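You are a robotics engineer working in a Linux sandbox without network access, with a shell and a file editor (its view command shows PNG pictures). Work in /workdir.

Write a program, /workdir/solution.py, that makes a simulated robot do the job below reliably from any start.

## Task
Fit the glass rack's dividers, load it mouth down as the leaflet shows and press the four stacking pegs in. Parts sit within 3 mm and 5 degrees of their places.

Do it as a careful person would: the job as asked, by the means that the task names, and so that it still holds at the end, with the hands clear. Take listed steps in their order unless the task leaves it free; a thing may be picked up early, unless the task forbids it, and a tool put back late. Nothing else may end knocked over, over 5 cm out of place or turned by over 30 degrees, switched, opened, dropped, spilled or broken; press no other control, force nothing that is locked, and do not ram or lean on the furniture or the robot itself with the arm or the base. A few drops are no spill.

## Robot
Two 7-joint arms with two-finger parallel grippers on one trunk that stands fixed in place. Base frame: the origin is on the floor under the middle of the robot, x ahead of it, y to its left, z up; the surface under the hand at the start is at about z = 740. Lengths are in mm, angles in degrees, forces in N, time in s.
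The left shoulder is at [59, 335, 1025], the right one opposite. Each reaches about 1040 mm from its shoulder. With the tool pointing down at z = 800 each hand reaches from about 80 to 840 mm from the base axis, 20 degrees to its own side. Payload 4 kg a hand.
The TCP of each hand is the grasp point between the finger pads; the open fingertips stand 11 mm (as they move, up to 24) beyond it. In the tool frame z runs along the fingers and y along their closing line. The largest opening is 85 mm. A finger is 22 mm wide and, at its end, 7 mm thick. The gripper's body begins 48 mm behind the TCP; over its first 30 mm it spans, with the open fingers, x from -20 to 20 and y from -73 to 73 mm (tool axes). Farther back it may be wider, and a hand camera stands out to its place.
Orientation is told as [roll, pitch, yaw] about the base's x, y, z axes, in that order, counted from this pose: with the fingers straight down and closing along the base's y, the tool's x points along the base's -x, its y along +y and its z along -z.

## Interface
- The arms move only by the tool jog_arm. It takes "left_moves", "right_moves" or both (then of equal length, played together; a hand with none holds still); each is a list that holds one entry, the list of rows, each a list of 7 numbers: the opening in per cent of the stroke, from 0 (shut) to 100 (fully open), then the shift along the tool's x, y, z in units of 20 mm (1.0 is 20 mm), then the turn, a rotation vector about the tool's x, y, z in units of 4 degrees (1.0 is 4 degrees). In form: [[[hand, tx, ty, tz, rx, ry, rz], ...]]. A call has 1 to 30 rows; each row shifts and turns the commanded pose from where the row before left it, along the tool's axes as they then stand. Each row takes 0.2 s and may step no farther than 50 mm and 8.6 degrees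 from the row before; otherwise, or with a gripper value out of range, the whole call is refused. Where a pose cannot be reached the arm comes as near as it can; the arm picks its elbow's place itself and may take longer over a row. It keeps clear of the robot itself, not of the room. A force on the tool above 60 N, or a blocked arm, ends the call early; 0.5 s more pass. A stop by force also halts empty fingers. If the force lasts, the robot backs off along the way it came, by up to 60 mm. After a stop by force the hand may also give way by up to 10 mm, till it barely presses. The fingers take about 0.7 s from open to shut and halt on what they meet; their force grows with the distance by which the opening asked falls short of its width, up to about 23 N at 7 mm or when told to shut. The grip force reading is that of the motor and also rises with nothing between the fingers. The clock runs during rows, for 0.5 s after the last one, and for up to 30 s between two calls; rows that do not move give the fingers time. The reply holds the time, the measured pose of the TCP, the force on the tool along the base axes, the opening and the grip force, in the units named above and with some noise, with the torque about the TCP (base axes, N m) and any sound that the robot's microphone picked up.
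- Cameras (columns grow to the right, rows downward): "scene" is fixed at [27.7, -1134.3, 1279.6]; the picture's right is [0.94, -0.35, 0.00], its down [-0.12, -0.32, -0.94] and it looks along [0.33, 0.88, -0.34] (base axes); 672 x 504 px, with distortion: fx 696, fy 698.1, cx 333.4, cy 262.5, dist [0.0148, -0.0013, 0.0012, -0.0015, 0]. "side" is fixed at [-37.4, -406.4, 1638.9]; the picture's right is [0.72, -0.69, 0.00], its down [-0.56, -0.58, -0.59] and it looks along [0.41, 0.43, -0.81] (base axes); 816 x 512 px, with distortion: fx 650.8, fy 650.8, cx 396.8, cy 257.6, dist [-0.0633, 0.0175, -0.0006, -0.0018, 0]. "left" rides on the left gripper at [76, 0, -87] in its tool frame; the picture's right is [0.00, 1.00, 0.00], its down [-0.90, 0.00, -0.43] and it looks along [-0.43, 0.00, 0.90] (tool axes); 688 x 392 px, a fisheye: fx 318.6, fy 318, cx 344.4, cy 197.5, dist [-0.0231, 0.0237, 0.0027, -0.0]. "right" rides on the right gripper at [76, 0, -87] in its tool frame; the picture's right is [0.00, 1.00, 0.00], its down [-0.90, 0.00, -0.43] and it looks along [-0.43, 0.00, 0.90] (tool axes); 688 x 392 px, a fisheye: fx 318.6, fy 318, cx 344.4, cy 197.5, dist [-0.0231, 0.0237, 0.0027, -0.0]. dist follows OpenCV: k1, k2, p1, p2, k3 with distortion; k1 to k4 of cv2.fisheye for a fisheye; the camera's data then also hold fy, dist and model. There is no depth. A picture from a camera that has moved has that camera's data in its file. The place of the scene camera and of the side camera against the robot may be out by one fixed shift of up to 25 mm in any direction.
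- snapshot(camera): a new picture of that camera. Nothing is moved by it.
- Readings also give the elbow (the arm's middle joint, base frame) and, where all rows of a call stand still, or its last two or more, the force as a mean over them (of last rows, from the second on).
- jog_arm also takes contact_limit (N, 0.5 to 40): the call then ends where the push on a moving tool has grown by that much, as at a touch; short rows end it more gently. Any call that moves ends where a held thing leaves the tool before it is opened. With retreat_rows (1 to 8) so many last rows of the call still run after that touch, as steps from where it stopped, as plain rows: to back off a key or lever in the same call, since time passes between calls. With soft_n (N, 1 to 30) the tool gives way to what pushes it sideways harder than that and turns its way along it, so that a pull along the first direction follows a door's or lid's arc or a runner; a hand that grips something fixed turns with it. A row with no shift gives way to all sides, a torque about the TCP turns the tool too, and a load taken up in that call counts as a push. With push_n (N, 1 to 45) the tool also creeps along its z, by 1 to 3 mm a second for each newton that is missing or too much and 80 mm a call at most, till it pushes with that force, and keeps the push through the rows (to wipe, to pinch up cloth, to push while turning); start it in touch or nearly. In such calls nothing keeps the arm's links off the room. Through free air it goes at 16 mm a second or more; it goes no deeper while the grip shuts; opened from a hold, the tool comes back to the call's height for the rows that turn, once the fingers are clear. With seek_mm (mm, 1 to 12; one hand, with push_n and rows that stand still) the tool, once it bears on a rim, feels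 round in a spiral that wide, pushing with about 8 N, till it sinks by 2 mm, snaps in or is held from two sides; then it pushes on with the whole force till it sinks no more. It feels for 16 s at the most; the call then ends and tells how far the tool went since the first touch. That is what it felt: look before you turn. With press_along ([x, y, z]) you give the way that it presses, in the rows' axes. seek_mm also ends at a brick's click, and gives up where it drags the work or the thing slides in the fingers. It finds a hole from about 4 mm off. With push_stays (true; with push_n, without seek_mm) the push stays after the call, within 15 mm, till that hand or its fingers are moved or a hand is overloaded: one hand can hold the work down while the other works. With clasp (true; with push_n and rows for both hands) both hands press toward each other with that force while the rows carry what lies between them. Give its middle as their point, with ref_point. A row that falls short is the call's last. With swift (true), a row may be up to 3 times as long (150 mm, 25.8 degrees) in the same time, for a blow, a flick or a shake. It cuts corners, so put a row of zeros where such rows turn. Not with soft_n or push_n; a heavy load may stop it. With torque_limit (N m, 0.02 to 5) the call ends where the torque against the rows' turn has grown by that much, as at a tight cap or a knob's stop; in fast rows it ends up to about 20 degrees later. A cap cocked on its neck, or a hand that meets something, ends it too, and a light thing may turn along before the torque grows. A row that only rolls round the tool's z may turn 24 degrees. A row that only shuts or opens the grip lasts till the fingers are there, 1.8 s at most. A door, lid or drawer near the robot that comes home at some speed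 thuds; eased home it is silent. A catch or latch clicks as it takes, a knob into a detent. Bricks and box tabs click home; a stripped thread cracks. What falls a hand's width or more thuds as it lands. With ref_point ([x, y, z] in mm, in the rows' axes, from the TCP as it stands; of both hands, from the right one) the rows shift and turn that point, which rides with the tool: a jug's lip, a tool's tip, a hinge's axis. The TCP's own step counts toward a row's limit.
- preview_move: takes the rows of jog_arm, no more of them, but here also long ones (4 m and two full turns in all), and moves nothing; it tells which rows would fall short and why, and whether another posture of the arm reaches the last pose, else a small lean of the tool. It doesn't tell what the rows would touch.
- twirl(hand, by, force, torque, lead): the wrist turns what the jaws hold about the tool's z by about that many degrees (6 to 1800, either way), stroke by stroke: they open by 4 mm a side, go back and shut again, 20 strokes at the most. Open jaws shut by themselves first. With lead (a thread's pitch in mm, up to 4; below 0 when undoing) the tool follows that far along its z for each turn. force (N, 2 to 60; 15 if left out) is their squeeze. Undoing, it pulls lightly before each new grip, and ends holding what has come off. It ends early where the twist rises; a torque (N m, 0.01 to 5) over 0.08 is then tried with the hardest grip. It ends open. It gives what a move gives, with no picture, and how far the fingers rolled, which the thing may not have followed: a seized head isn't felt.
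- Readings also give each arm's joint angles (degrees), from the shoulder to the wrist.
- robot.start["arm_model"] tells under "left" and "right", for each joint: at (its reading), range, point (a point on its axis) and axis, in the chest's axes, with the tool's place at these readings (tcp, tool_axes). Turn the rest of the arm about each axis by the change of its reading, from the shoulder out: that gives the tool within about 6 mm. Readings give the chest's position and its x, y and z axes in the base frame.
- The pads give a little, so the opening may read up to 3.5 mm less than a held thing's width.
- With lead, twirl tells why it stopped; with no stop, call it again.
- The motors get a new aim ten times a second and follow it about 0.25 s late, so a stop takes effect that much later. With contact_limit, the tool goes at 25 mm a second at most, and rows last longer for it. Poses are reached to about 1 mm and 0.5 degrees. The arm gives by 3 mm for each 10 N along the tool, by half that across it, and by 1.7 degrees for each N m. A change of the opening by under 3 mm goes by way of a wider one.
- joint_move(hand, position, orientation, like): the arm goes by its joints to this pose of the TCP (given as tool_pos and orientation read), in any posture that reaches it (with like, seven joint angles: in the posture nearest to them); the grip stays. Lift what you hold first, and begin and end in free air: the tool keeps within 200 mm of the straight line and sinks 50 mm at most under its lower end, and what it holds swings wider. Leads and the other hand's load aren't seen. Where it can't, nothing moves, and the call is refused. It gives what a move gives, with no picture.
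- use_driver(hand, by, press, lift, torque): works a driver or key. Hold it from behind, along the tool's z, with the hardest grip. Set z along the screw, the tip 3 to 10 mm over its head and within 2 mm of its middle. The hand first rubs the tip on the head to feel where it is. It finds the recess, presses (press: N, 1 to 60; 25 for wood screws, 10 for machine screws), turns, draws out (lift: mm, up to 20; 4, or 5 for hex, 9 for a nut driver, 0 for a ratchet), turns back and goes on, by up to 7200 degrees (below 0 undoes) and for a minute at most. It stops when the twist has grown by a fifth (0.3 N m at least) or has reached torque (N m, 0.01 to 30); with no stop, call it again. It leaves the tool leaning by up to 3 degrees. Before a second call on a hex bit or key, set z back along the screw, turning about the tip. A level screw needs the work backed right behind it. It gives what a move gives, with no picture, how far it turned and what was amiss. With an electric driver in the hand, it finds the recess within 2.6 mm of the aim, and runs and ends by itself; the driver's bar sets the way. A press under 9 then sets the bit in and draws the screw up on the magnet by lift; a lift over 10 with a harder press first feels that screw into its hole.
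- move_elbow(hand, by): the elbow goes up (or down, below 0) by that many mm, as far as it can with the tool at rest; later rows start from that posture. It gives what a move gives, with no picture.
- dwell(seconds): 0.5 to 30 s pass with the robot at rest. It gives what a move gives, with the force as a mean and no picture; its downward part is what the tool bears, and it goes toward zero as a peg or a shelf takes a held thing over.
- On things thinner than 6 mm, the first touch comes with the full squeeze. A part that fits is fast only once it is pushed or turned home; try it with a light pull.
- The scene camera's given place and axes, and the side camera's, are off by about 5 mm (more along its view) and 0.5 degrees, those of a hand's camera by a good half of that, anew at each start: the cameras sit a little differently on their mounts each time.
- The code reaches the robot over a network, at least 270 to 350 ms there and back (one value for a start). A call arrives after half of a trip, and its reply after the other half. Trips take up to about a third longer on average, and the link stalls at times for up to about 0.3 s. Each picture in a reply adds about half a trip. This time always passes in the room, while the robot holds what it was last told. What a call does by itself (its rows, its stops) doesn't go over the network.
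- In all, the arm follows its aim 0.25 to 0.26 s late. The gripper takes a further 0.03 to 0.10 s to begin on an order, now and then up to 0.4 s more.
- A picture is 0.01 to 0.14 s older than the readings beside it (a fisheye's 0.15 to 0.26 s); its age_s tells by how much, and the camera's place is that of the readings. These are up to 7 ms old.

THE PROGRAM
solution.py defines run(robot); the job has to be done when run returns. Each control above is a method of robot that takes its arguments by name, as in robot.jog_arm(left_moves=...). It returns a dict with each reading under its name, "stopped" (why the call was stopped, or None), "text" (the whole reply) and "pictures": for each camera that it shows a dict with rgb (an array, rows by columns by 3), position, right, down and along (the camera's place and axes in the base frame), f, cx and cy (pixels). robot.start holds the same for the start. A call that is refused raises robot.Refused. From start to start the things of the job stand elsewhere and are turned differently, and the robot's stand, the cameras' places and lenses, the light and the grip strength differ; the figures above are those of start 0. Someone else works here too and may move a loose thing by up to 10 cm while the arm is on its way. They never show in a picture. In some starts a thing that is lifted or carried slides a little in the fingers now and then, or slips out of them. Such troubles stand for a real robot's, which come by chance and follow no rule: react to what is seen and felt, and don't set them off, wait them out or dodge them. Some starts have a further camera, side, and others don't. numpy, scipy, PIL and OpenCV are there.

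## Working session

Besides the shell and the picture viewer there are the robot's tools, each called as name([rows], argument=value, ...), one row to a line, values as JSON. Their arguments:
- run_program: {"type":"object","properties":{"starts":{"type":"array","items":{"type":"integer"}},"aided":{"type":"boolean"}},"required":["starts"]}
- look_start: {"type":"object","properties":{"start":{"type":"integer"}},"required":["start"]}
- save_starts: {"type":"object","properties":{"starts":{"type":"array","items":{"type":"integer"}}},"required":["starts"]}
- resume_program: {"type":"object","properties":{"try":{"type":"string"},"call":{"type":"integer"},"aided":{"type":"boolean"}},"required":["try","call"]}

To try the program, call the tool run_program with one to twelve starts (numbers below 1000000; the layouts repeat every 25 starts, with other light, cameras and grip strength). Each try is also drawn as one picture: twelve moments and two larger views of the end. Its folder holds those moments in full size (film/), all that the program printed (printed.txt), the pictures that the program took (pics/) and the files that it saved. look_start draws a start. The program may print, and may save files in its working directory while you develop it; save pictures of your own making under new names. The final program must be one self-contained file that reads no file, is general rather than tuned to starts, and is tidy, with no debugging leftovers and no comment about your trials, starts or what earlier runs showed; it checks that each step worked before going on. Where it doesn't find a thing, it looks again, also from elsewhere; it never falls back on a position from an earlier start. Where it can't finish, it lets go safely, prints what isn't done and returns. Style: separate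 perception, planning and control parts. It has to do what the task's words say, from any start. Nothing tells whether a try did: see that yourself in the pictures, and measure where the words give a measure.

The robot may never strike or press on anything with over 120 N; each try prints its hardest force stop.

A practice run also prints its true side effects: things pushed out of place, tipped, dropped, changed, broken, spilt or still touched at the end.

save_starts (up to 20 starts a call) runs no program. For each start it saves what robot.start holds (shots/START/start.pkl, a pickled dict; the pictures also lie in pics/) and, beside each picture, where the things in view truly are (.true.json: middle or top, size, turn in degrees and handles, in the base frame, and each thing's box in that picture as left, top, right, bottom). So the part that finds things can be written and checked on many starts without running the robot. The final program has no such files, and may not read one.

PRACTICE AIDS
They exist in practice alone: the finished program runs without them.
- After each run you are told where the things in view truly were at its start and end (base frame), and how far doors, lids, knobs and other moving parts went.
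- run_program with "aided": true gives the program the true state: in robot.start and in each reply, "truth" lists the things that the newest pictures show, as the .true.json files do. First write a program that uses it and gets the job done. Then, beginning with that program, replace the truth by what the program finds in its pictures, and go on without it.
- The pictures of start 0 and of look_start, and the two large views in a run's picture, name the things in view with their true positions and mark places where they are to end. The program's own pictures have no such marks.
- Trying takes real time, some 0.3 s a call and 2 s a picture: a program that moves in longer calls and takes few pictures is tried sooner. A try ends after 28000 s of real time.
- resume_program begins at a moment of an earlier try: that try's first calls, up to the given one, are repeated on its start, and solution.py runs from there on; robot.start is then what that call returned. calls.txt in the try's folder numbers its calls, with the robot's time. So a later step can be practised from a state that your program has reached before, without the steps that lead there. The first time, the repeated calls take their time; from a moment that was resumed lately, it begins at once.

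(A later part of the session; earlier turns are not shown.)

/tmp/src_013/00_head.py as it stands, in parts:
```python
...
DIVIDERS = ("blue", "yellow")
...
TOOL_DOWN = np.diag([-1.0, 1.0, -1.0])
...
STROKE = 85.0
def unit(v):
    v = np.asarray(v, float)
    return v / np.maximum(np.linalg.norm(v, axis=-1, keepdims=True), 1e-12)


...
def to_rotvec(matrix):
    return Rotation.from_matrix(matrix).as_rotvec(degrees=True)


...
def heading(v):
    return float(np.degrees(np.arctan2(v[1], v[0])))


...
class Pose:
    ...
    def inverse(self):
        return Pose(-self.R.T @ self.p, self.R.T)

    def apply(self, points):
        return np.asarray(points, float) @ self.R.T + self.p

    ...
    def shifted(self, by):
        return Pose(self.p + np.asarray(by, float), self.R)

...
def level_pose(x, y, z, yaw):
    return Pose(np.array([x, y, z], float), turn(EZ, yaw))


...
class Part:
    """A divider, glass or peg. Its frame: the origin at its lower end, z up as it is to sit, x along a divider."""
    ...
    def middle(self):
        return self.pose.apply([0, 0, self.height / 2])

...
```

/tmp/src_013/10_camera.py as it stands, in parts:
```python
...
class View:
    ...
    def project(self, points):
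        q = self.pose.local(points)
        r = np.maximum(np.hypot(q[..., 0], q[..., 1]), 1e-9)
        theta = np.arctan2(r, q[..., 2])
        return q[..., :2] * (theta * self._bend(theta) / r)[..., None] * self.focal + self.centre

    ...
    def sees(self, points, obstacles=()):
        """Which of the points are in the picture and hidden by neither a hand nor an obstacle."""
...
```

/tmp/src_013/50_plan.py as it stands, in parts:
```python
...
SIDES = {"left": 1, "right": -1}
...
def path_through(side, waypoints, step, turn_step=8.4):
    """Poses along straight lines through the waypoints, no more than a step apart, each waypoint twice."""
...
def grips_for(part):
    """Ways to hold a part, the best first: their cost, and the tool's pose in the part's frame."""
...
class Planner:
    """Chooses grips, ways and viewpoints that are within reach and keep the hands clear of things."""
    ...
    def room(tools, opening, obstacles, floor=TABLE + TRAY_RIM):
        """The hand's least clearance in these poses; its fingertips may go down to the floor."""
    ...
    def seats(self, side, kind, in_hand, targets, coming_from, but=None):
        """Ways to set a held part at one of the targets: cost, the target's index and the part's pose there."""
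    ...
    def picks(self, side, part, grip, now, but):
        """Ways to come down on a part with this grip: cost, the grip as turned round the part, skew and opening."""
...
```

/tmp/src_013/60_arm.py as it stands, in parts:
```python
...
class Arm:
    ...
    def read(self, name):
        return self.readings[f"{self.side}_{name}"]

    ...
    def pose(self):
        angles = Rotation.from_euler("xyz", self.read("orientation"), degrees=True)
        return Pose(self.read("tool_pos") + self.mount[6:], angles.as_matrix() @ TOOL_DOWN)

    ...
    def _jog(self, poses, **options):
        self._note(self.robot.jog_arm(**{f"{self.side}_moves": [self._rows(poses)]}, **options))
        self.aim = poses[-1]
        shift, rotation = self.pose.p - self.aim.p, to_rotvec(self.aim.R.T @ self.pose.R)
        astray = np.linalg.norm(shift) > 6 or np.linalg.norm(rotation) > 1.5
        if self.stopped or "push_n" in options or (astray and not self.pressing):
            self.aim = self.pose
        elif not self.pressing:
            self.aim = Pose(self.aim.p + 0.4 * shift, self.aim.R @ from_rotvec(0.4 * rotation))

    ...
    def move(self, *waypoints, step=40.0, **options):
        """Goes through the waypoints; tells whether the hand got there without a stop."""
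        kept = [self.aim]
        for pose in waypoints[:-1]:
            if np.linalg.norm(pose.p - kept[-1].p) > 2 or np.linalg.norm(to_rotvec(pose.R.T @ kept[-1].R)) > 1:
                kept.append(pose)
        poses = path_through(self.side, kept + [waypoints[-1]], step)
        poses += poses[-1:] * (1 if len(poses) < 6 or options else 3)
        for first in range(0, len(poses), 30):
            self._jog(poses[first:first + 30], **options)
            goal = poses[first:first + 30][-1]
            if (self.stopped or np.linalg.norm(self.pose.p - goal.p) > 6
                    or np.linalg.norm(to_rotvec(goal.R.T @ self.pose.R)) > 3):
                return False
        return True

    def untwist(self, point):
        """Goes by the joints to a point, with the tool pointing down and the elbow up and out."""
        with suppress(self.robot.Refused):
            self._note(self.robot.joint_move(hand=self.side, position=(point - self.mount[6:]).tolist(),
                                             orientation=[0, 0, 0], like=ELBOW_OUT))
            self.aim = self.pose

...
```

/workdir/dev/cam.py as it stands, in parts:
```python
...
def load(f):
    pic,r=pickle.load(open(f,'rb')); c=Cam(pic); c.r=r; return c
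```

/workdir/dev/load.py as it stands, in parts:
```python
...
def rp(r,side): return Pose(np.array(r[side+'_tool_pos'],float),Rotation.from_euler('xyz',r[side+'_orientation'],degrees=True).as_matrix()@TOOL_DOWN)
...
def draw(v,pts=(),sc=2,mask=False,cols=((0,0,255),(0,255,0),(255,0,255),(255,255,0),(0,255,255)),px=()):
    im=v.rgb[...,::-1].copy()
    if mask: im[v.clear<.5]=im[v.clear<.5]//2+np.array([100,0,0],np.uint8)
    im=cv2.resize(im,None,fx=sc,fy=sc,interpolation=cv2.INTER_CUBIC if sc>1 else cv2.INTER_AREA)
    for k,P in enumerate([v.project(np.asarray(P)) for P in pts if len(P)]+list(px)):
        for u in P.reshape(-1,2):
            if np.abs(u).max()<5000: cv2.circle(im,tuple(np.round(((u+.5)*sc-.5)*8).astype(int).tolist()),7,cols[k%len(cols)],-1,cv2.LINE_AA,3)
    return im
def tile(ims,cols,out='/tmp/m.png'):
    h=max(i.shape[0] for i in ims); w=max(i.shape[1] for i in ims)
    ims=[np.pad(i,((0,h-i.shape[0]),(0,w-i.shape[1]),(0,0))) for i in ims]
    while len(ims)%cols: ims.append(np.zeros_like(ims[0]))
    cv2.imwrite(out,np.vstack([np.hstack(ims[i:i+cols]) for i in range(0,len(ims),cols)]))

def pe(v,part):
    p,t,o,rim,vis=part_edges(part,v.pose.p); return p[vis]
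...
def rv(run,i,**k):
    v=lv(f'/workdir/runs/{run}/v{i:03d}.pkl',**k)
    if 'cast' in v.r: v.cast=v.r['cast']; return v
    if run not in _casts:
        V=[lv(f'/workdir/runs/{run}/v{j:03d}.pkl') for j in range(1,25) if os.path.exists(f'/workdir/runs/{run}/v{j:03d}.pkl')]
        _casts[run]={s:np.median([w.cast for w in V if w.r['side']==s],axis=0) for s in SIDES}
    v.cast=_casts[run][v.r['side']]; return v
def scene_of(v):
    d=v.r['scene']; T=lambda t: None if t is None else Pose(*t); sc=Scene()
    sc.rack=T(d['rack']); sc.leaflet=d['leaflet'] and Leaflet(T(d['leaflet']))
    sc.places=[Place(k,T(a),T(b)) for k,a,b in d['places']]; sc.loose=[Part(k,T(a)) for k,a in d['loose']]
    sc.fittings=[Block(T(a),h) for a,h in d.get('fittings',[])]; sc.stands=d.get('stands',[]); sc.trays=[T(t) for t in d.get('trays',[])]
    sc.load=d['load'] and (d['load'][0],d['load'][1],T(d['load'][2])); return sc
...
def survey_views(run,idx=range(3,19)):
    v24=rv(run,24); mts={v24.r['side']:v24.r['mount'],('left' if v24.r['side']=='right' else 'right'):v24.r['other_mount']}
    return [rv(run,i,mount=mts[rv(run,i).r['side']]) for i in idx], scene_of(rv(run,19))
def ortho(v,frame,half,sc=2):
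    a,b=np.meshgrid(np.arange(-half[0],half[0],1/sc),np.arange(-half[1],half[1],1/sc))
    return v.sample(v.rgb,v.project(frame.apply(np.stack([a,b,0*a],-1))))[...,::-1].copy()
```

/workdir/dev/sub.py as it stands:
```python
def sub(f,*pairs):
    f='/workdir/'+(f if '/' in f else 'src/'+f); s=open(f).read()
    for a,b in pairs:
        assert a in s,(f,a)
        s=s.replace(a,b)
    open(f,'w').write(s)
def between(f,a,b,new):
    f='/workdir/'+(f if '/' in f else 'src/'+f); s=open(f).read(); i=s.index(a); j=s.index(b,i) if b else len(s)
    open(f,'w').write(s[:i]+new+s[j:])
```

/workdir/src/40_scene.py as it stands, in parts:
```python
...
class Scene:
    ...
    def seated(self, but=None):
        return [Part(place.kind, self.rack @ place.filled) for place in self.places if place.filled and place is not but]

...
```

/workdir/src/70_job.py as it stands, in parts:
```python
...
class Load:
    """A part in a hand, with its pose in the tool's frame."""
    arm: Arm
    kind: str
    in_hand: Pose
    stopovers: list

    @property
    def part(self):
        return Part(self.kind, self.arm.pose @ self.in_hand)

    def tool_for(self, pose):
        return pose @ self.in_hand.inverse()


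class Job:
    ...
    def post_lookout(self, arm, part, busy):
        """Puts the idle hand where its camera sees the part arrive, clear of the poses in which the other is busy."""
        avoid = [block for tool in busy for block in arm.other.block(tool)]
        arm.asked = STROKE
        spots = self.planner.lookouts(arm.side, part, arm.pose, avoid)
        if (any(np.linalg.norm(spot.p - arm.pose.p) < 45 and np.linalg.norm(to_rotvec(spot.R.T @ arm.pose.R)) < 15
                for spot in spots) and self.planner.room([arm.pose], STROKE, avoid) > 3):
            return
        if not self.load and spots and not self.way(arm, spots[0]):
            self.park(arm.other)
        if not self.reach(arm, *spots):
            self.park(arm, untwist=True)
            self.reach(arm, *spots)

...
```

```bash
cd /workdir; sed -n 218,228p runs/013_start78/log.txt | cut -c1-200; ls runs/013_start78/*.pkl | tail -1; cat > /tmp/a.py <<'EOF'
exec(open('/workdir/dev/load.py').read())
n=len(glob.glob('runs/013_start78/v*.pkl')); v=rv('013_start78',n); S=scene_of(v)
for pl in S.places: print(pl.kind,pl.pose.p,pl.filled is not None,end='; ')
print([ (p.kind,p.middle.round()) for p in S.loose])
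P=Planner(S,pickle.load(open('shots/3/start.pkl','rb'))); hands={sd:Pose(np.array([445,450*SIDES[sd],1030.]),TOOL_DOWN) for sd in SIDES}
part=[p for p in S.loose if p.kind=='clear'][0]
T=[S.rack@pl.pose for pl in S.places if pl.kind=='clear' and not pl.filled]
for c,g in grips_for(part):
    for side in SIDES:
        pk=P.picks(side,part,g,hands[side],None)
        print(c,side,len(pk),pk and len(P.seats(side,'clear',g.inverse(),T,part.pose@pk[0][1],part)))
print(S.leaflet.pose.p,S.rack.p)
EOF
python3 /tmp/a.py
```

```text
     #214 r t384.4 n2 [525.6  53.2 829.9] e [ 0.1  0.2 -0.4] [ -0.   0. -61.] F [ 0.6 -0.1 -0.8] w 44.9    
     #215 r t385.9 n3 [525.8  53.2 824.8] e [0.5 0.6 4.2] [ -0.   0. -61.] F [-0.1  0.1  0.6] w 44.9  {'contact_limit': 3.0} stopped in row 3 (right hand): the force on the tool changed by as much as 
     #216 r t387.4 n2 [525.8  53.2 824.8] e [0. 0. 0.] [ -0.   0. -61.] F [ 1.   0.1 -1.2] w 53.0    
     #217 r t390.0 n9 [525.1  52.6 914.7] e [-0.7 -0.6 -0.1] [ -0.   0. -61.] F [1.  0.1 0.2] w 53.0    
     look v053 right [525.1  52.6 914.7] call 218
     look v054 left [496.5 261.2 978.2] call 219
  rack [459.   53.6] -0.44 share 0.92 (0.0s)
MEASURE clear [66.  0.] err [1.1 0.9 0.6] fit 0.63 d [0.3 1.1 0.9] (0.2s)
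!! SETBACK in choose_fetch : no tasting glass was found where a hand can take it
!! SETBACK in choose_fetch : no tasting glass was found where a hand can take it
     #221 l t395.9 n12 [ 444.1  468.5 1029.3] e [-0.9  0.6 -0.7] [-0. -0.  0.] F [ 0.5  0.2 -0.1] w 85.2    
runs/013_start78/v054.pkl
blue [33.  0.  6.] True; blue [-33.   0.   6.] True; yellow [ 0. 33.  6.] True; yellow [  0. -33.   6.] True; clear [66. 66.  6.] True; clear [66.  0.  6.] True; clear [ 66. -66.   6.] False; green [ 0. 66.  6.] False; green [0. 0. 6.] False; green [  0. -66.   6.] False; brass [-66.  66.   6.] False; brass [-66.   0.   6.] False; brass [-66. -66.   6.] False; peg [108.  108.   46.3] False; peg [ 108.  -108.    46.3] False; peg [-108.   108.    46.3] False; peg [-108.  -108.    46.3] False; [('green', array([ 547., -236.,  785.])), ('green', array([ 450., -149.,  785.])), ('green', array([ 343., -311.,  785.])), ('brass', array([ 550., -153.,  782.])), ('brass', array([ 348., -228.,  782.])), ('brass', array([ 443., -315.,  782.])), ('peg', array([313., 364., 771.])), ('peg', array([394., 362., 771.])), ('peg', array([304., 147., 767.])), ('peg', array([444., 486., 771.])), ('clear', array([864.,  63., 784.]))]
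0 left 0 []
0 right 0 []
15 left 0 []
15 right 0 []
15 left 0 []
15 right 0 []
30 left 0 []
30 right 0 []
30 left 0 []
30 right 0 []
45 left 0 []
45 right 0 []
45 left 0 []
45 right 0 []
[621.5  55.5 740. ] [458.85  53.44 740.  ]
```

```bash
cd /workdir; grep -A1 SURVEY runs/013_start78/log.txt | tr '|' '\n' | grep clear; grep -h -A1 SURVEY runs/013_start*/log.txt | tr '|' '\n' | grep clear | sed 's/.*f//' | sort | tr '\n' ' '; echo;  grep -h -A1 SURVEY runs/013_start*/log.txt | tr '|' '\n' | grep peg | sed 's/.*f//' | sort | tr '\n' ' '; echo; grep -A1 SURVEY runs/013_start77/log.txt | tr '|' '\n' | grep -E "peg|clear"; cat > /tmp/a.py <<'EOF'
exec(open('/workdir/dev/load.py').read())
ims=[]
for run,kind,P in (('013_start78','clear',[864,63,740]),('013_start77','peg',[336.1,0.8,740])):
    vs,S=survey_views(run); L=[v for v in vs if v.r['side']=='left']; L=L[:1]+L[-3:]
    part=Part(kind,level_pose(*P,0))
    for v in L:
        if v.sees(part.middle[None])[0]:
            print(run,v.pose.p,v.sees(part.middle[None],[S.leaflet]))
            im=draw(v,[pe(v,part)[::3]],sc=2); u=v.project(part.middle[None])[0]; a=np.clip((u*2).astype(int)-[170,150],0,None); ims.append(im[a[1]:a[1]+300,a[0]:a[0]+340])
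tile(ims,4)
EOF
python3 /tmp/a.py; cat src/10_camera.py
```

```text
 clear [863.9  62.9 784. ] t0 f0.47 
 clear [ 446.6 -232.3  788.1] t0 f0.68 
 clear [ 543.6 -318.6  788.4] t0 f0.61 (24.9s)
0.47  0.54  0.56 (24.1s) 0.56 (25.5s) 0.58 (22.9s) 0.60 (22.4s) 0.61 (22.9s) 0.61 (24.9s) 0.62  0.62  0.62 (24.2s) 0.63  0.63 (24.3s) 0.64  0.65  0.65 (23.5s) 0.66 (21.8s) 0.67  0.67  0.68  0.68  0.68  0.68 (23.2s) 0.69  0.69  0.70  0.70  0.70  0.71  0.71  0.72  0.72  0.73  0.73  0.75  0.80  
0.54  0.58  0.59  0.63  0.65  0.66  0.68  0.68  0.70  0.70  0.71  0.72  0.74  0.75  0.76 (26.5s) 0.78  0.78  0.79  0.79  0.79  0.80  0.80  0.80  0.80  0.82  0.82  0.85  0.86  0.87  0.88  0.89  0.89  0.89  0.90  0.90  0.90  0.91  0.91  0.92  0.92  0.93  0.94  0.94  0.95  0.95  0.96  0.96  0.98  
 peg [320.8 308.8 767.5] t0 f0.78 
 peg [348.9  30.4 767.4] t0 f0.59 
 peg [436.9 465.1 753.7] t91 f0.89 
 clear [ 604.7 -331.3  788.6] t0 f0.68 
 clear [ 505.6 -248.1  788. ] t0 f0.54 
 clear [ 406.4 -164.4  788.1] t0 f0.80 
 peg [490.3 530.2 767.5] t0 f0.76 (26.5s)
013_start77 [ 463.58  322.07 1081.93] [ True]

# ======================================================================================
# Perception
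# ======================================================================================

# The share of a model's edges that has to lie on the picture's.
RACK_FIT = 0.55
FAINT_FIT = 0.3
GOOD_FIT = 0.45
SURE_FIT = 0.65


class View:
    """One picture of a hand's fisheye camera, with the camera's place and what hides the scene."""

    def __init__(self, picture, hand_solids, mount):
        self.rgb = np.ascontiguousarray(picture["rgb"])
        u, _, vt = np.linalg.svd(np.array([picture[k] for k in ("right", "down", "along")], float).T)
        self.told = Pose(np.array(picture["position"], float), u @ vt)
        self.focal = np.array([picture["f"], picture.get("fy", picture["f"])], float)
        self.centre = np.array([picture["cx"], picture["cy"]], float)
        self.lens = np.array(picture["dist"], float)
        self._tints = {}
        self.set_mount(mount)
        self.grey = self.rgb.astype(np.float32).mean(axis=2)
        self.clear = self._clear_of(hand_solids)
        self.cast = self._colour_cast()

    def set_mount(self, mount):
        """mount: the camera's true shift and turn on its hand, and the shift of all that its arm reads."""
        self.pose = (self.told @ Pose(np.array(mount[:3]), from_rotvec(mount[3:6]))).shifted(mount[6:])

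    def _colour_cast(self):
        """The camera's colour cast as this picture shows it; most of what it shows is grey."""
        plain = self.rgb[(self.clear > 0) & (self.rgb.min(axis=2) > 30) & (self.rgb.max(axis=2) < 245)][::7]
        plain = np.vstack([plain[np.ptp(plain, axis=1) < 0.3 * plain.max(axis=1)], np.ones(3)])
        return np.median(plain / plain.mean(axis=1, keepdims=True), axis=0)

    @cached_property
    def colour(self):
        return (self.rgb / self.cast).astype(np.float32)

    def tint(self, kind):
        """Two images of a kind's colour: how surely each pixel has it, from 0 to 1, and how much of it."""
        if HUES[kind] not in self._tints:
            images = self._hue(*HUES[kind]) if HUES[kind] else self._veil()
            self._tints[HUES[kind]] = [image.astype(np.float32) for image in images]
        return self._tints[HUES[kind]]

    def _hue(self, low, high):
        hue = cv2.cvtColor(self.colour / 255, cv2.COLOR_RGB2HSV)[..., 0]
        chroma = np.ptp(self.colour, axis=2) / (self.colour.max(axis=2) + 25)
        sure = np.clip(1 + np.minimum(hue - low, high - hue) / 6, 0, 1) * np.clip((chroma - 0.1) / 0.2, 0, 1)
        return sure, self.colour @ np.cos(np.radians((low + high) / 2 - np.array([0, 120, 240])))

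    def _veil(self):
        """Clear glass makes grey things slightly green; before vivid or glaring ones that cannot be told."""
        soft = cv2.GaussianBlur(self.colour, (0, 0), 1.5)
        green = soft @ np.array([-0.55, 1, -0.45]) / (soft.mean(axis=2) + 10)
        untold = (np.ptp(soft, axis=2) > 0.2 * soft.max(axis=2)) | (self.rgb.max(axis=2) > 250)
        return np.where(untold, 0.35, np.clip((green - 0.006) / 0.008, 0, 1)), green

    @cached_property
    def grain(self):
        """The way that edges run at each pixel, as a doubled angle's cosine and sine, faint edges included."""
        smooth = cv2.GaussianBlur(self.colour, (0, 0), 1.0)
        gx, gy = (cv2.Sobel(smooth, cv2.CV_32F, *axis, scale=0.125) for axis in ((1, 0), (0, 1)))
        xx, yy, xy = (gx * gx).mean(axis=2), (gy * gy).mean(axis=2), (gx * gy).mean(axis=2)
        return np.dstack([xx - yy, 2 * xy]) * (self.clear / (xx + yy + 1.5))[..., None]

    def _bend(self, theta):
        t2, k = theta * theta, self.lens
        return 1 + t2 * (k[0] + t2 * (k[1] + t2 * (k[2] + t2 * k[3])))

    def project(self, points):
        q = self.pose.local(points)
        r = np.maximum(np.hypot(q[..., 0], q[..., 1]), 1e-9)
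        theta = np.arctan2(r, q[..., 2])
        return q[..., :2] * (theta * self._bend(theta) / r)[..., None] * self.focal + self.centre

    def rays(self, pixels):
        m = (np.asarray(pixels, float) - self.centre) / self.focal
        bent = np.maximum(np.hypot(m[..., 0], m[..., 1]), 1e-9)
        theta = bent
        for _ in range(6):
            theta = bent / self._bend(theta)
        q = np.concatenate([m * (np.sin(theta) / bent)[..., None], np.cos(theta)[..., None]], -1)
        return q @ self.pose.R.T

    def on_level(self, pixels, z):
        d = self.rays(pixels)
        return self.pose.p + d * ((z - self.pose.p[2]) / np.minimum(d[..., 2], -1e-3))[..., None]

    def cover(self, solids, grow=0):
        """The mask of the pixels that these convex solids, each given by points, cover."""
        mask = np.zeros(self.rgb.shape[:2], np.uint8)
        for points in solids:
            if self.pose.local(points)[:, 2].min() > 1.0:
                hull = cv2.convexHull(np.round(self.project(points) * 8).astype(np.int32))
                cv2.fillConvexPoly(mask, hull, 1, shift=3)
        return cv2.dilate(mask, np.ones((2 * grow + 1,) * 2, np.uint8)) if grow else mask

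    def _clear_of(self, hand_solids):
        hidden = self.cover(hand_solids, grow=4)
        rows, cols = np.indices(hidden.shape)
        hidden[np.hypot(cols - self.centre[0], rows - self.centre[1]) > 338] = 1
        hidden[:2] = hidden[-2:] = 1
        return (1 - hidden).astype(np.float32)

    @staticmethod
    def sample(image, pixels):
        flat = np.asarray(pixels, np.float32).reshape(-1, 2)
        count, width = len(flat), 1024
        flat = np.vstack([flat, np.zeros((width - count % width, 2), np.float32)])
        values = cv2.remap(image, flat.reshape(-1, width, 2), None, cv2.INTER_LINEAR)
        return values.reshape(-1, *image.shape[2:])[:count].reshape(np.shape(pixels)[:-1] + image.shape[2:])

    def sees(self, points, obstacles=()):
        """Which of the points are in the picture and hidden by neither a hand nor an obstacle."""
        seen = self.sample(self.clear, self.project(points)) > 0.99
        if len(obstacles) and seen.any():
            lines = points[:, None] + unit(self.pose.p - points)[:, None] * np.arange(5.0, 130, 3.5)[:, None]
            for obstacle in obstacles:
                near = seen & (obstacle.distance(lines[:, 2::5]).min(axis=1) < 11)
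                seen[near] = obstacle.distance(lines[near]).min(axis=1) > 1.0
        return seen

    def normals(self, points, tangents, outward):
        """Pixels of edge points and the edges' normals in the picture, signed as outward."""
        pixels = self.project(points)
        along = unit(self.project(points + 0.5 * tangents) - pixels)
        normal = along[:, ::-1] * [1, -1]
        side = np.sum((self.project(points + 0.5 * outward) - pixels) * normal, axis=1)
        return pixels, normal * np.where(side < 0, -1, 1)[:, None]

    def edge_offsets(self, image, pixels, normals, reach, sign, least):
        """Searches along the normals for the nearest clear step of the image.

        sign is -1 where the image must fall along the normal, 1 where rise, 0 for either.
        Gives each step's offset in pixels and whether there is one.
        """
        steps = np.arange(-reach - 1.5, reach + 1.6, 0.5)
        line = pixels[:, None] + steps[None, :, None] * normals[:, None]
        beside = normals[:, None, ::-1] * [1, -1]
        profile = sum(self.sample(image, line + k * beside) for k in (-1, 0, 1)) / 3
        slope = profile[:, 4:] - profile[:, :-4]
        sign = np.broadcast_to(sign, len(pixels))[:, None]
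        slope = np.where(sign == 0, np.abs(slope), slope * sign)
        mid = slope[:, 1:-1]
        peak = (mid >= slope[:, :-2]) & (mid > slope[:, 2:]) & (mid > least)
        merit = peak * np.sqrt(np.maximum(mid, 0)) * np.exp(-0.5 * (steps[3:-3] / (0.7 * reach)) ** 2)
        best, rows = merit.argmax(axis=1), np.arange(len(pixels))
        a, b, c = (slope[rows, best + k] for k in range(3))
        offset = steps[3:-3][best] + 0.25 * (a - c) / np.minimum(a - 2 * b + c, -1e-9)
        free = self.sample(self.clear, line[:, [0, len(steps) // 2, -1]]).min(axis=1) > 0.99
        return offset, (merit[rows, best] > 0) & free
```

View /tmp/m.png

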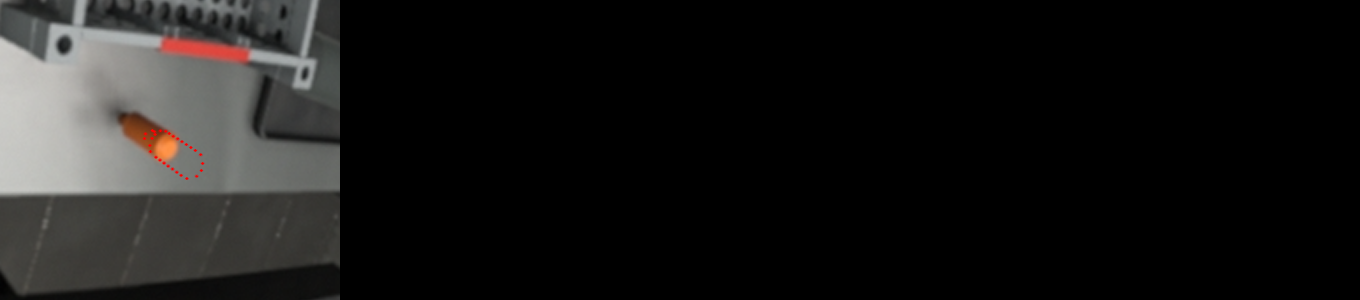

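```bash
cd /workdir; for f in runs/01*/log.txt runs/009*/log.txt; do grep -n "left the tool\|held thing" $f | cut -d: -f1 | while read n; do echo "-- $f"; head -$n $f | grep -n "HELD" | tail -1 | cut -c1-30; h=$(head -$n $f | grep -n "HELD" | tail -1 | cut -d: -f1); sed -n "$((h-1))p" $f | cut -c1-60;  sed -n "${n}p" $f | sed 's/ e \[[^]]*\]//; s/F \[[^]]*\]//' | cut -c1-200; tail -n +$n $f | grep -m1 FOUND; done; done 2>/dev/null | cut -c1-170
```

```text
-- runs/010_start5/log.txt
369:HELD brass w 45.0 in hand 
     #312 r t509.9 n2 [ 656.7 -256.1  823.2] e [-0.3  0.3  0
     #314 r t512.9 n24 [ 654.  -256.   921.9] [  0.  -0. -60.]  w 0.2  stopped in row 7 (right hand): the held thing left the tool; the commanded pose is now the measured
!! FOUND brass [ 658.2 -259.9  780.8] tilt 0 fit 0.82
-- runs/010_start6/log.txt
278:HELD yellow w 2.7 in hand 
     #250 l t360.2 n2 [585.3 342.7 795.9] e [-0.1 -0.1 -0.5]
     #253 l t367.5 n5 [585.5 344.5 837. ] [ -0.  -0. 180.]  w 0.1  stopped in row 5 (left hand): the held thing left the tool; the commanded pose is now the measured one 
!! FOUND yellow [568.3 341.2 771.7] tilt 0 fit 1.00
-- runs/010_start6/log.txt
445:HELD yellow w 2.8 in hand 
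     #413 l t551.0 n2 [584.6 343.3 797.2] e [-0.5 -0.3  0.6]
     #416 l t558.1 n8 [531.  345.5 836.1] [  0.   0. 180.]  w 0.0  stopped in row 7 (left hand): the held thing left the tool; the commanded pose is now the measured one 
!! FOUND yellow [592.2 295.8 771.4] tilt 3 fit 0.60
-- runs/010_start8/log.txt
3294:HELD clear w 44.4 in hand
     #3180 r t3857.2 n2 [ 408.4 -109.3  818.6] e [-0.1 -0.3 
     #3183 r t3863.5 n5 [ 408.  -110.1  859.1] [ 0. -0.  0.]  w 0.0  stopped in row 5 (right hand): the held thing left the tool; the commanded pose is now the measured o
!! FOUND clear [639.  325.2 764.7] tilt 90 fit 0.51
-- runs/010_start9/log.txt
83:HELD blue w 2.8 in hand [-1
     #77 l t146.0 n2 [680.2 335.5 797.5] e [0.6 0.1 1. ] [-0
     #79 l t148.4 n20 [664.8 311.6 870. ] [-1.  0. 90.]  w 0.1  stopped in row 7 (left hand): the held thing left the tool; the commanded pose is now the measured one 
!! FOUND blue [680.5 345.5 769.8] tilt 1 fit 0.98
-- runs/010_start9/log.txt
157:HELD yellow w 3.3 in hand 
     #138 l t238.0 n2 [624.3 336.4 796.2] e [ 0.1 -0.2 -0.3]
     #140 l t240.7 n18 [601.2 284.7 871.6] [-0. -1. 71.]  w 0.0  stopped in row 8 (left hand): the held thing left the tool; the commanded pose is now the measured one 
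!! FOUND yellow [624.7 345.9 772.4] tilt 1 fit 0.99
-- runs/012_start59/log.txt
291:HELD green w 43.8 in hand 
     #278 r t444.4 n2 [ 655.2 -245.5  824.9] e [-0.3  0.1  1
     #281 r t448.7 n24 [ 534.2 -148.7  885.2] [   0.   -0. -150.]  w 0.0   stopped in row 10 (right hand): the held thing left the tool; the commanded pose is now the mea
!! FOUND green [ 607.5 -213.   785.2] tilt 0 fit 1.00
-- runs/012_start59/log.txt
378:HELD brass w 45.9 in hand 
     #359 r t569.2 n2 [ 655.4 -161.7  823.7] e [ 0.4 -0.1  0
     #362 r t573.4 n24 [ 626.8 -116.6  894.2] [   0.    0. -150.]  w 0.0   stopped in row 7 (right hand): the held thing left the tool; the commanded pose is now the meas
!! FOUND brass [ 658.7 -165.2  781.1] tilt 0 fit 1.00
-- runs/012_start60/log.txt
322:HELD green w 44.3 in hand 
     #303 r t472.4 n2 [ 405.9 -385.5  822.6] e [0.5 0.5 0.3]
     #306 r t476.0 n22 [ 415.2 -359.7  931.6] [ -0.   0. -74.]  w 0.1   stopped in row 8 (right hand): the held thing left the tool; the commanded pose is now the measure
!! FOUND green [ 402.  -387.1  784. ] tilt 0 fit 0.94
-- runs/013_start75/log.txt
169:HELD clear w 44.9 in hand 
     #171 r t308.6 n2 [ 307.4 -212.2  822.5] e [-0.2 -0.3  0
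     #174 r t312.8 n21 [ 349.8 -156.5  899.7] [0. 0. 2.]  w 0.0   stopped in row 8 (right hand): the held thing left the tool; the commanded pose is now the measured one 
!! FOUND clear [ 308.3 -206.6  788. ] tilt 0 fit 0.64
-- runs/013_start80/log.txt
219:HELD clear w 45.0 in hand 
     #206 r t349.8 n2 [ 516.6 -307.2  823.1] e [ 0.3 -0.3  0
     #209 r t353.5 n20 [ 520.9 -297.4  933.2] [ 0. -0. -0.]  w 0.0   stopped in row 7 (right hand): the held thing left the tool; the commanded pose is now the measured o
!! FOUND clear [ 517.  -308.   787.9] tilt 0 fit 0.72
-- runs/013_start86/log.txt
338:HELD brass w 45.5 in hand 
     #318 r t509.3 n2 [ 655.2 -208.3  822.5] e [-0.5 -0.   0
     #321 r t512.9 n20 [ 645.7 -171.9  901.8] [  0.  -0. -30.]  w 0.0   stopped in row 7 (right hand): the held thing left the tool; the commanded pose is now the measure
!! FOUND brass [ 658.5 -208.7  781.9] tilt 0 fit 0.99
-- runs/013_start86/log.txt
413:HELD brass w 45.4 in hand 
     #387 r t616.9 n2 [ 658.1 -207.2  822.4] e [-0.3  0.2 -0
     #390 r t621.1 n17 [593.6 -71.8 895.6] [ -0.   0. -29.]  w 0.2   stopped in row 13 (right hand): the held thing left the tool; the commanded pose is now the measured 
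!! FOUND brass [682.  -88.8 762.9] tilt 92 fit 0.83
```

```bash
cd /workdir; sed -n 340,352p runs/013_start86/log.txt | cut -c1-150; sed -n 396,403p runs/013_start86/log.txt | cut -c1-150; echo; sed -n 221,236p runs/013_start80/log.txt | cut -c1-150;  sed -n 260,266p runs/013_start80/log.txt | cut -c1-150
```

```text
!! SETBACK in put_in : the brass measure slipped out of the fingers
PLAN right brass at [ 454.7 -288.8  782. ] tilt 0 cost 12.1 skew 0 open 66 tool [ 454.7 -288.8  822. ] [ -0.   0. -30.] end [578.6  81.2 824. ] [  0. 
     #324 r t519.6 n10 [ 454.8 -290.4  910.7] e [ 0.1 -1.6 -1.3] [  0.  -0. -30.] F [0.1 0.6 0.8] w 66.3    
     look v081 right [ 454.8 -290.4  910.7] call 325
  recheck b[-0.1 -0.4  0.2]:0.88 b[ 0.2 -0.4 -0. ]:1.00 (0.3s)
     #326 r t521.8 n3 [ 454.6 -290.   864.4] e [ 0.  -0.8  0.2] [  0.  -0. -30.] F [ 0.4 -0.2 -0.4] w 66.3    
     look v082 right [ 454.6 -290.   864.4] call 327
     #328 r t523.5 n2 [ 454.6 -290.   864.6] e [ 0.3 -1.5  0.3] [  0.  -0. -30.] F [ 0.   0.1 -0.3] w 66.3    
     #329 r t524.7 n2 [ 455.2 -288.6  864.6] e [ 1.  -0.5  0.3] [  0.  -0. -30.] F [ 0.7 -0.2  0.1] w 66.3    
     #330 r t525.9 n2 [ 454.1 -289.   864.7] e [ 0.3 -0.3  0.5] [ -0.  -0. -30.] F [-0.3 -0.4  0.2] w 66.3    
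     #331 r t528.7 n10 [ 454.  -288.6  821.7] e [-0.1  0.2 -0.5] [  0.  -0. -30.] F [-0.4  0.2  0.4] w 66.3  {'contact_limit': 4.0}  
     #332 r t530.3 n2 [ 454.2 -288.7  822.2] e [0.1 0.  0.2] [ -0.  -0. -30.] F [-0.1  0.6  0.4] w 45.6    
HELD brass w 45.6 in hand [-0.1  0.1 77.8] ax[   0    0 -100] yaw150.1 (3.7s)
     look v092 left [553.3 223.8 970.7] call 372
  rack [514.8  13.4] -178.24 share 0.95 (0.0s)
MEASURE brass [-66.   0.] err [0.3 0.4 0.3] fit 0.77 d [-0.3 -0.1  0.4] (0.1s)
     #374 r t597.4 n16 [ 444.6 -446.5 1029.9] e [-0.4 -1.  -0.1] [ 0. -0. -0.] F [ 0.6 -0.1 -0.2] w 53.7    
     #376 l t601.0 n12 [579.6  15.  964. ] e [ 0.1 -0.7  0.5] [-0. -0.  0.] F [-0.1 -0.1  0.1] w 85.0    
     look v093 left [579.6  15.  964. ] call 377
  recheck  (0.2s)
!! FOUND brass [ 658.5 -208.7  781.9] tilt 0 fit 0.99

!! SETBACK in put_in : the tasting glass slipped out of the fingers
     #211 l t357.5 n13 [ 444.6  431.5 1029.8] e [-0.4 -0.2 -0.2] [ 0. -0.  0.] F [-0.8  0.6  0.5] w 85.1    
!! untwist left -> [ 444.6  431.4 1029.8] [-64.  37. -84.  93.  37.  85. 157.] (0.0s)
     #214 r t362.0 n10 [ 443.6 -471.7 1030.2] e [-1.4 -3.4  0.2] [-0.  0. -0.] F [ 0.  -0.6 -0.2] w 0.0    
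!! untwist right -> [ 445.  -468.3 1030.2] [-66.  34. -77.  91.  33.  82. 167.] (0.0s)
     #217 l t369.1 n16 [552.1 150.7 956.9] e [0.6 0.9 0.4] [-47. -11.  42.] F [ 0.5  0.  -0.3] w 85.1    
PLAN right clear at [ 654.4 -422.8  788. ] tilt 0 cost 17.2 skew 0 open 66 tool [ 654.4 -422.8  822. ] [ -0.   0. -60.] end [631.4 -55.9 824. ] [  0. 
     #220 r t373.6 n13 [ 654.6 -424.   912.3] e [ 0.2 -1.2  0.3] [  0.   0. -60.] F [-0.3  0.2  0.6] w 65.7    
     look v054 right [ 654.6 -424.   912.3] call 221
  recheck g[ 0.1 -0.   0.1]:0.95 b[-0.3  0.2 -0. ]:0.92 c[-0.2 -0.3  0.1]:0.62 (0.3s)
     #222 r t375.9 n3 [ 653.5 -423.8  864.4] e [-0.7 -0.7  0.4] [  0.   0. -60.] F [ 0.2 -0.6 -0.2] w 65.7    
     look v055 right [ 653.5 -423.8  864.4] call 223
     #224 r t377.9 n2 [ 655.  -422.1  863.6] e [ 0.4  0.2 -0.4] [ -0.  -0. -60.] F [ 0.   0.4 -0.1] w 65.7    
     #225 r t379.1 n2 [ 653.9 -422.3  864.5] e [0.  0.5 0. ] [  0.   0. -60.] F [ 0.3  0.9 -0.2] w 65.7    
     #226 r t382.2 n10 [ 654.2 -423.2  822.2] e [ 0.1 -0.2 -0. ] [  0.  -0. -60.] F [ 0.  -0.5  0.4] w 65.7  {'contact_limit': 4.0}  
     #227 r t384.0 n2 [ 653.7 -422.8  821.8] e [-0.5  0.3 -0.4] [ -0.   0. -60.] F [-0.5  0.  -0.4] w 44.5    
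     look v061 left [559.1 -55.1 963.6] call 250
  recheck g[-0.1 -0.8 -0.1]:1.00 p[ 0.4  0.1 -0. ]:0.67 (0.4s)
     #252 l t425.6 n17 [ 444.9  431.3 1029.8] e [-0.1 -0.5 -0.2] [ 0. -0.  0.] F [-1.6  0.3 -0.1] w 85.1    
     #254 r t428.9 n10 [ 558.7 -334.   963.3] e [ 0.1  0.5 -0.2] [-0. -0. -0.] F [-0.2  0.8  0.6] w 84.9    
     look v062 right [ 558.7 -334.   963.3] call 255
  recheck g[-0.2 -0.4 -0.1]:0.99 g[0.  0.8 0.1]:0.90 g[-0.4 -0.1  0. ]:0.93 b[0.8 0.2 0.1]:0.82 b[-0.3  0.4  0. ]:0.78 b[ 0.2 -0.3 -0. ]:0.94 (0.3s)
!! FOUND clear [ 517.  -308.   787.9] tilt 0 fit 0.72
```

```bash
cd /workdir; python3 - <<'EOF'
import cv2,numpy as np
ims=[cv2.resize(cv2.imread(f'shots/{s}/pics/000_scene.png'),(448,336),interpolation=cv2.INTER_AREA) for s in range(12)]
cv2.imwrite('/tmp/m.png',np.vstack([np.hstack(ims[i:i+4]) for i in (0,4,8)]))
EOF
```

```text
(no output)
```

View /tmp/m.png

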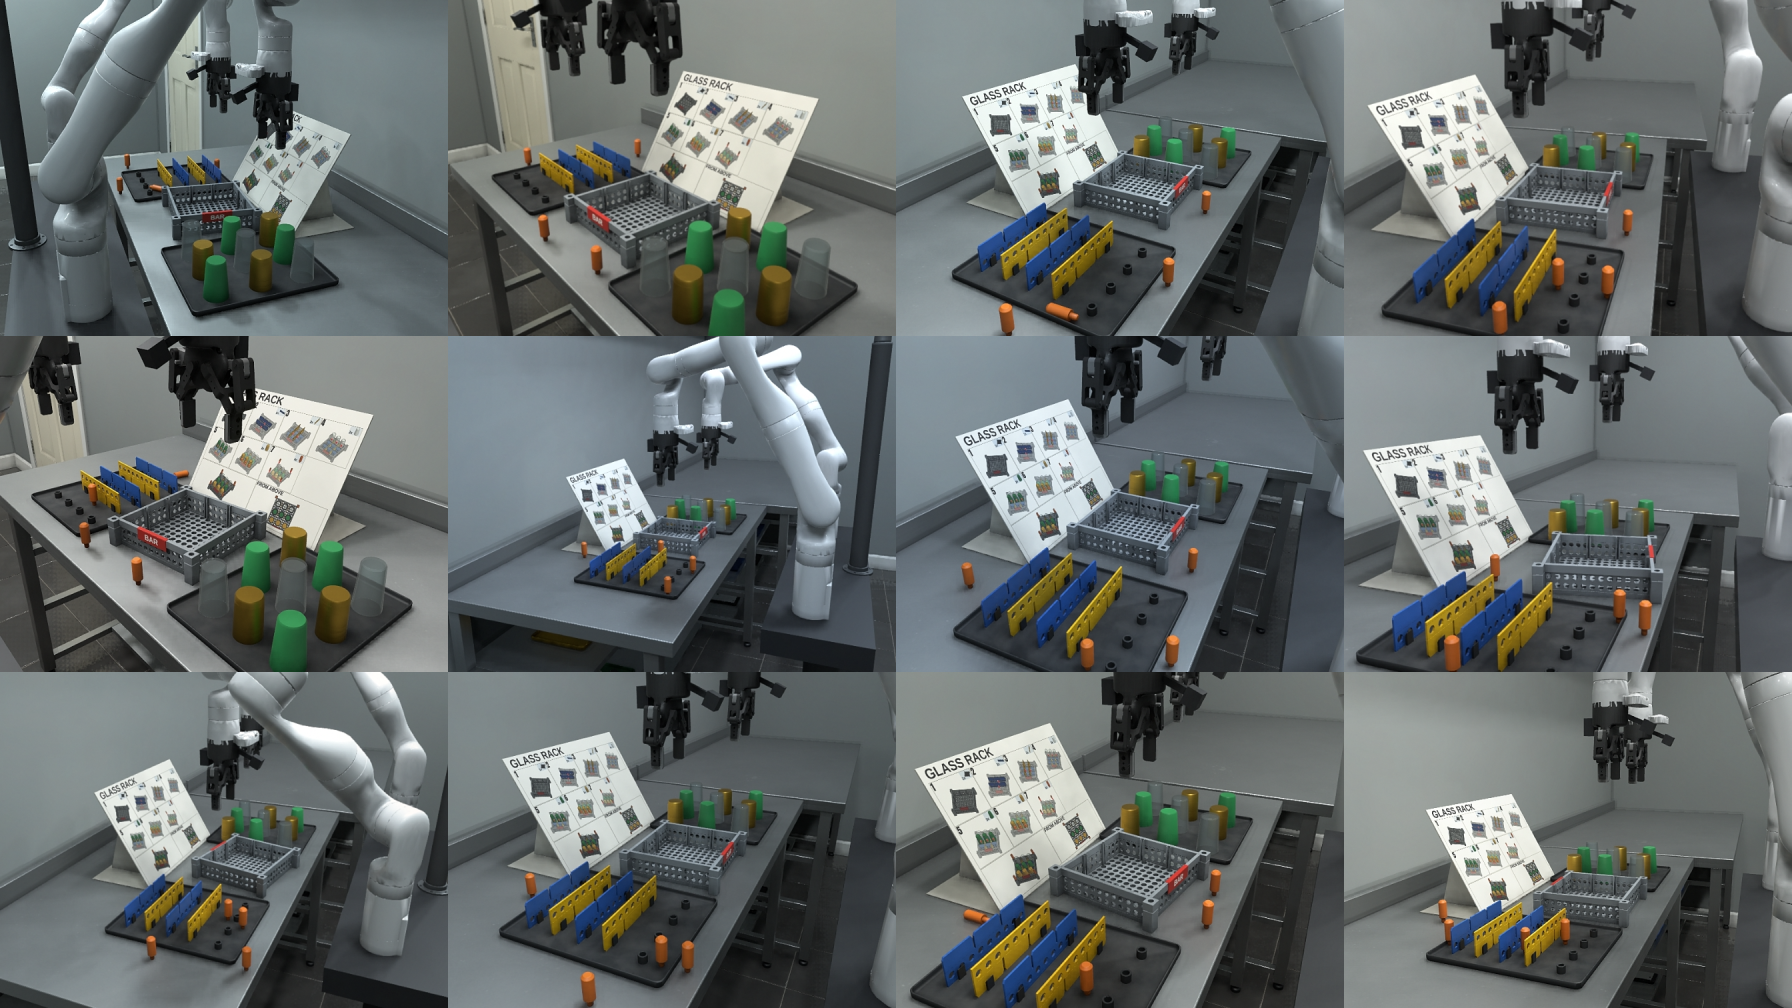

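```bash
cd /workdir
cat > /tmp/e.py <<'EOF'
exec(open('/workdir/dev/sub.py').read())
sub('00_head.py',('''    @property
    def yaw(self):
        return heading(self.R[:, 0])
''','''    def near(self, other, mm, degrees):
        return np.linalg.norm(self.p - other.p) <= mm and np.linalg.norm(to_rotvec(self.R.T @ other.R)) <= degrees

    @property
    def yaw(self):
        return heading(self.R[:, 0])
'''))
between('60_arm.py','        kept = [self.aim]\n','    def untwist','''        kept = [self.aim]
        for pose in waypoints[:-1]:
            if not pose.near(kept[-1], 2, 1):
                kept.append(pose)
        poses = path_through(self.side, kept + [waypoints[-1]], step)
        poses += poses[-1:] * (1 if len(poses) < 6 or options else 3)
        for first in range(0, len(poses), 30):
            self._jog(poses[first:first + 30], **options)
            goal = poses[first:first + 30][-1]
            if not (self.stopped or options or self.pose.near(goal, 6, 3)) and self.pose.near(goal, 20, 6):
                self._jog([goal] * 2)
            if self.stopped or not self.pose.near(goal, 6, 3):
                return False
        return True

''')
sub('60_arm.py',('''        shift, rotation = self.pose.p - self.aim.p, to_rotvec(self.aim.R.T @ self.pose.R)
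        astray = np.linalg.norm(shift) > 6 or np.linalg.norm(rotation) > 1.5
        if self.stopped or "push_n" in options or (astray and not self.pressing):
            self.aim = self.pose
        elif not self.pressing:
''','''        if self.stopped or "push_n" in options or not (self.pressing or self.pose.near(self.aim, 6, 1.5)):
            self.aim = self.pose
        elif not self.pressing:
            shift, rotation = self.pose.p - self.aim.p, to_rotvec(self.aim.R.T @ self.pose.R)
'''))
sub('70_job.py',('''        if (any(np.linalg.norm(spot.p - arm.pose.p) < 45 and np.linalg.norm(to_rotvec(spot.R.T @ arm.pose.R)) < 15
                for spot in spots) and self.planner.room([arm.pose], STROKE, avoid) > 3):
''','''        if any(spot.near(arm.pose, 45, 15) for spot in spots) and self.planner.room([arm.pose], STROKE, avoid) > 3:
'''))
EOF
python3 /tmp/e.py; cat > /tmp/a.py <<'EOF'
exec(open('/workdir/dev/load.py').read())
# ortho views of the dividers' faces
ims=[]
for run in ('013_start76',):
  for i in range(19,40):
    v=rv(run,i); S=scene_of(v)
    if S.load and S.load[0]!=v.r['side'] and S.load[1] in DIVIDERS:
        side,kind,ih=S.load; T=rp(v.r,side).shifted(v.r['other_mount'][6:]); P=T@ih
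        n=P.R[:,1]*np.sign(P.R[:,1]@(v.pose.p-P.p))
        fr=Pose(P.apply([0,0,27])+1.6*n,np.column_stack([P.R[:,0],-P.R[:,2],n]))
        im=ortho(v,fr,(105,35),sc=6); print(i,kind,abs(unit(v.pose.p-P.p)@n))
        for x in range(-100,101,10): cv2.line(im,((x+105)*6,0),((x+105)*6,25 if x%50 else 45),(0,0,255),1)
        for z in range(-30,31,10): cv2.line(im,(0,(z+35)*6),(30,(z+35)*6),(0,0,255),1)
        ims.append(im)
tile([ims[0],ims[-1]],1)
EOF
python3 /tmp/a.py
```

```text
22 blue 0.6399993269131921
28 blue 0.5559193060325438
34 yellow 0.7365538728554102
```

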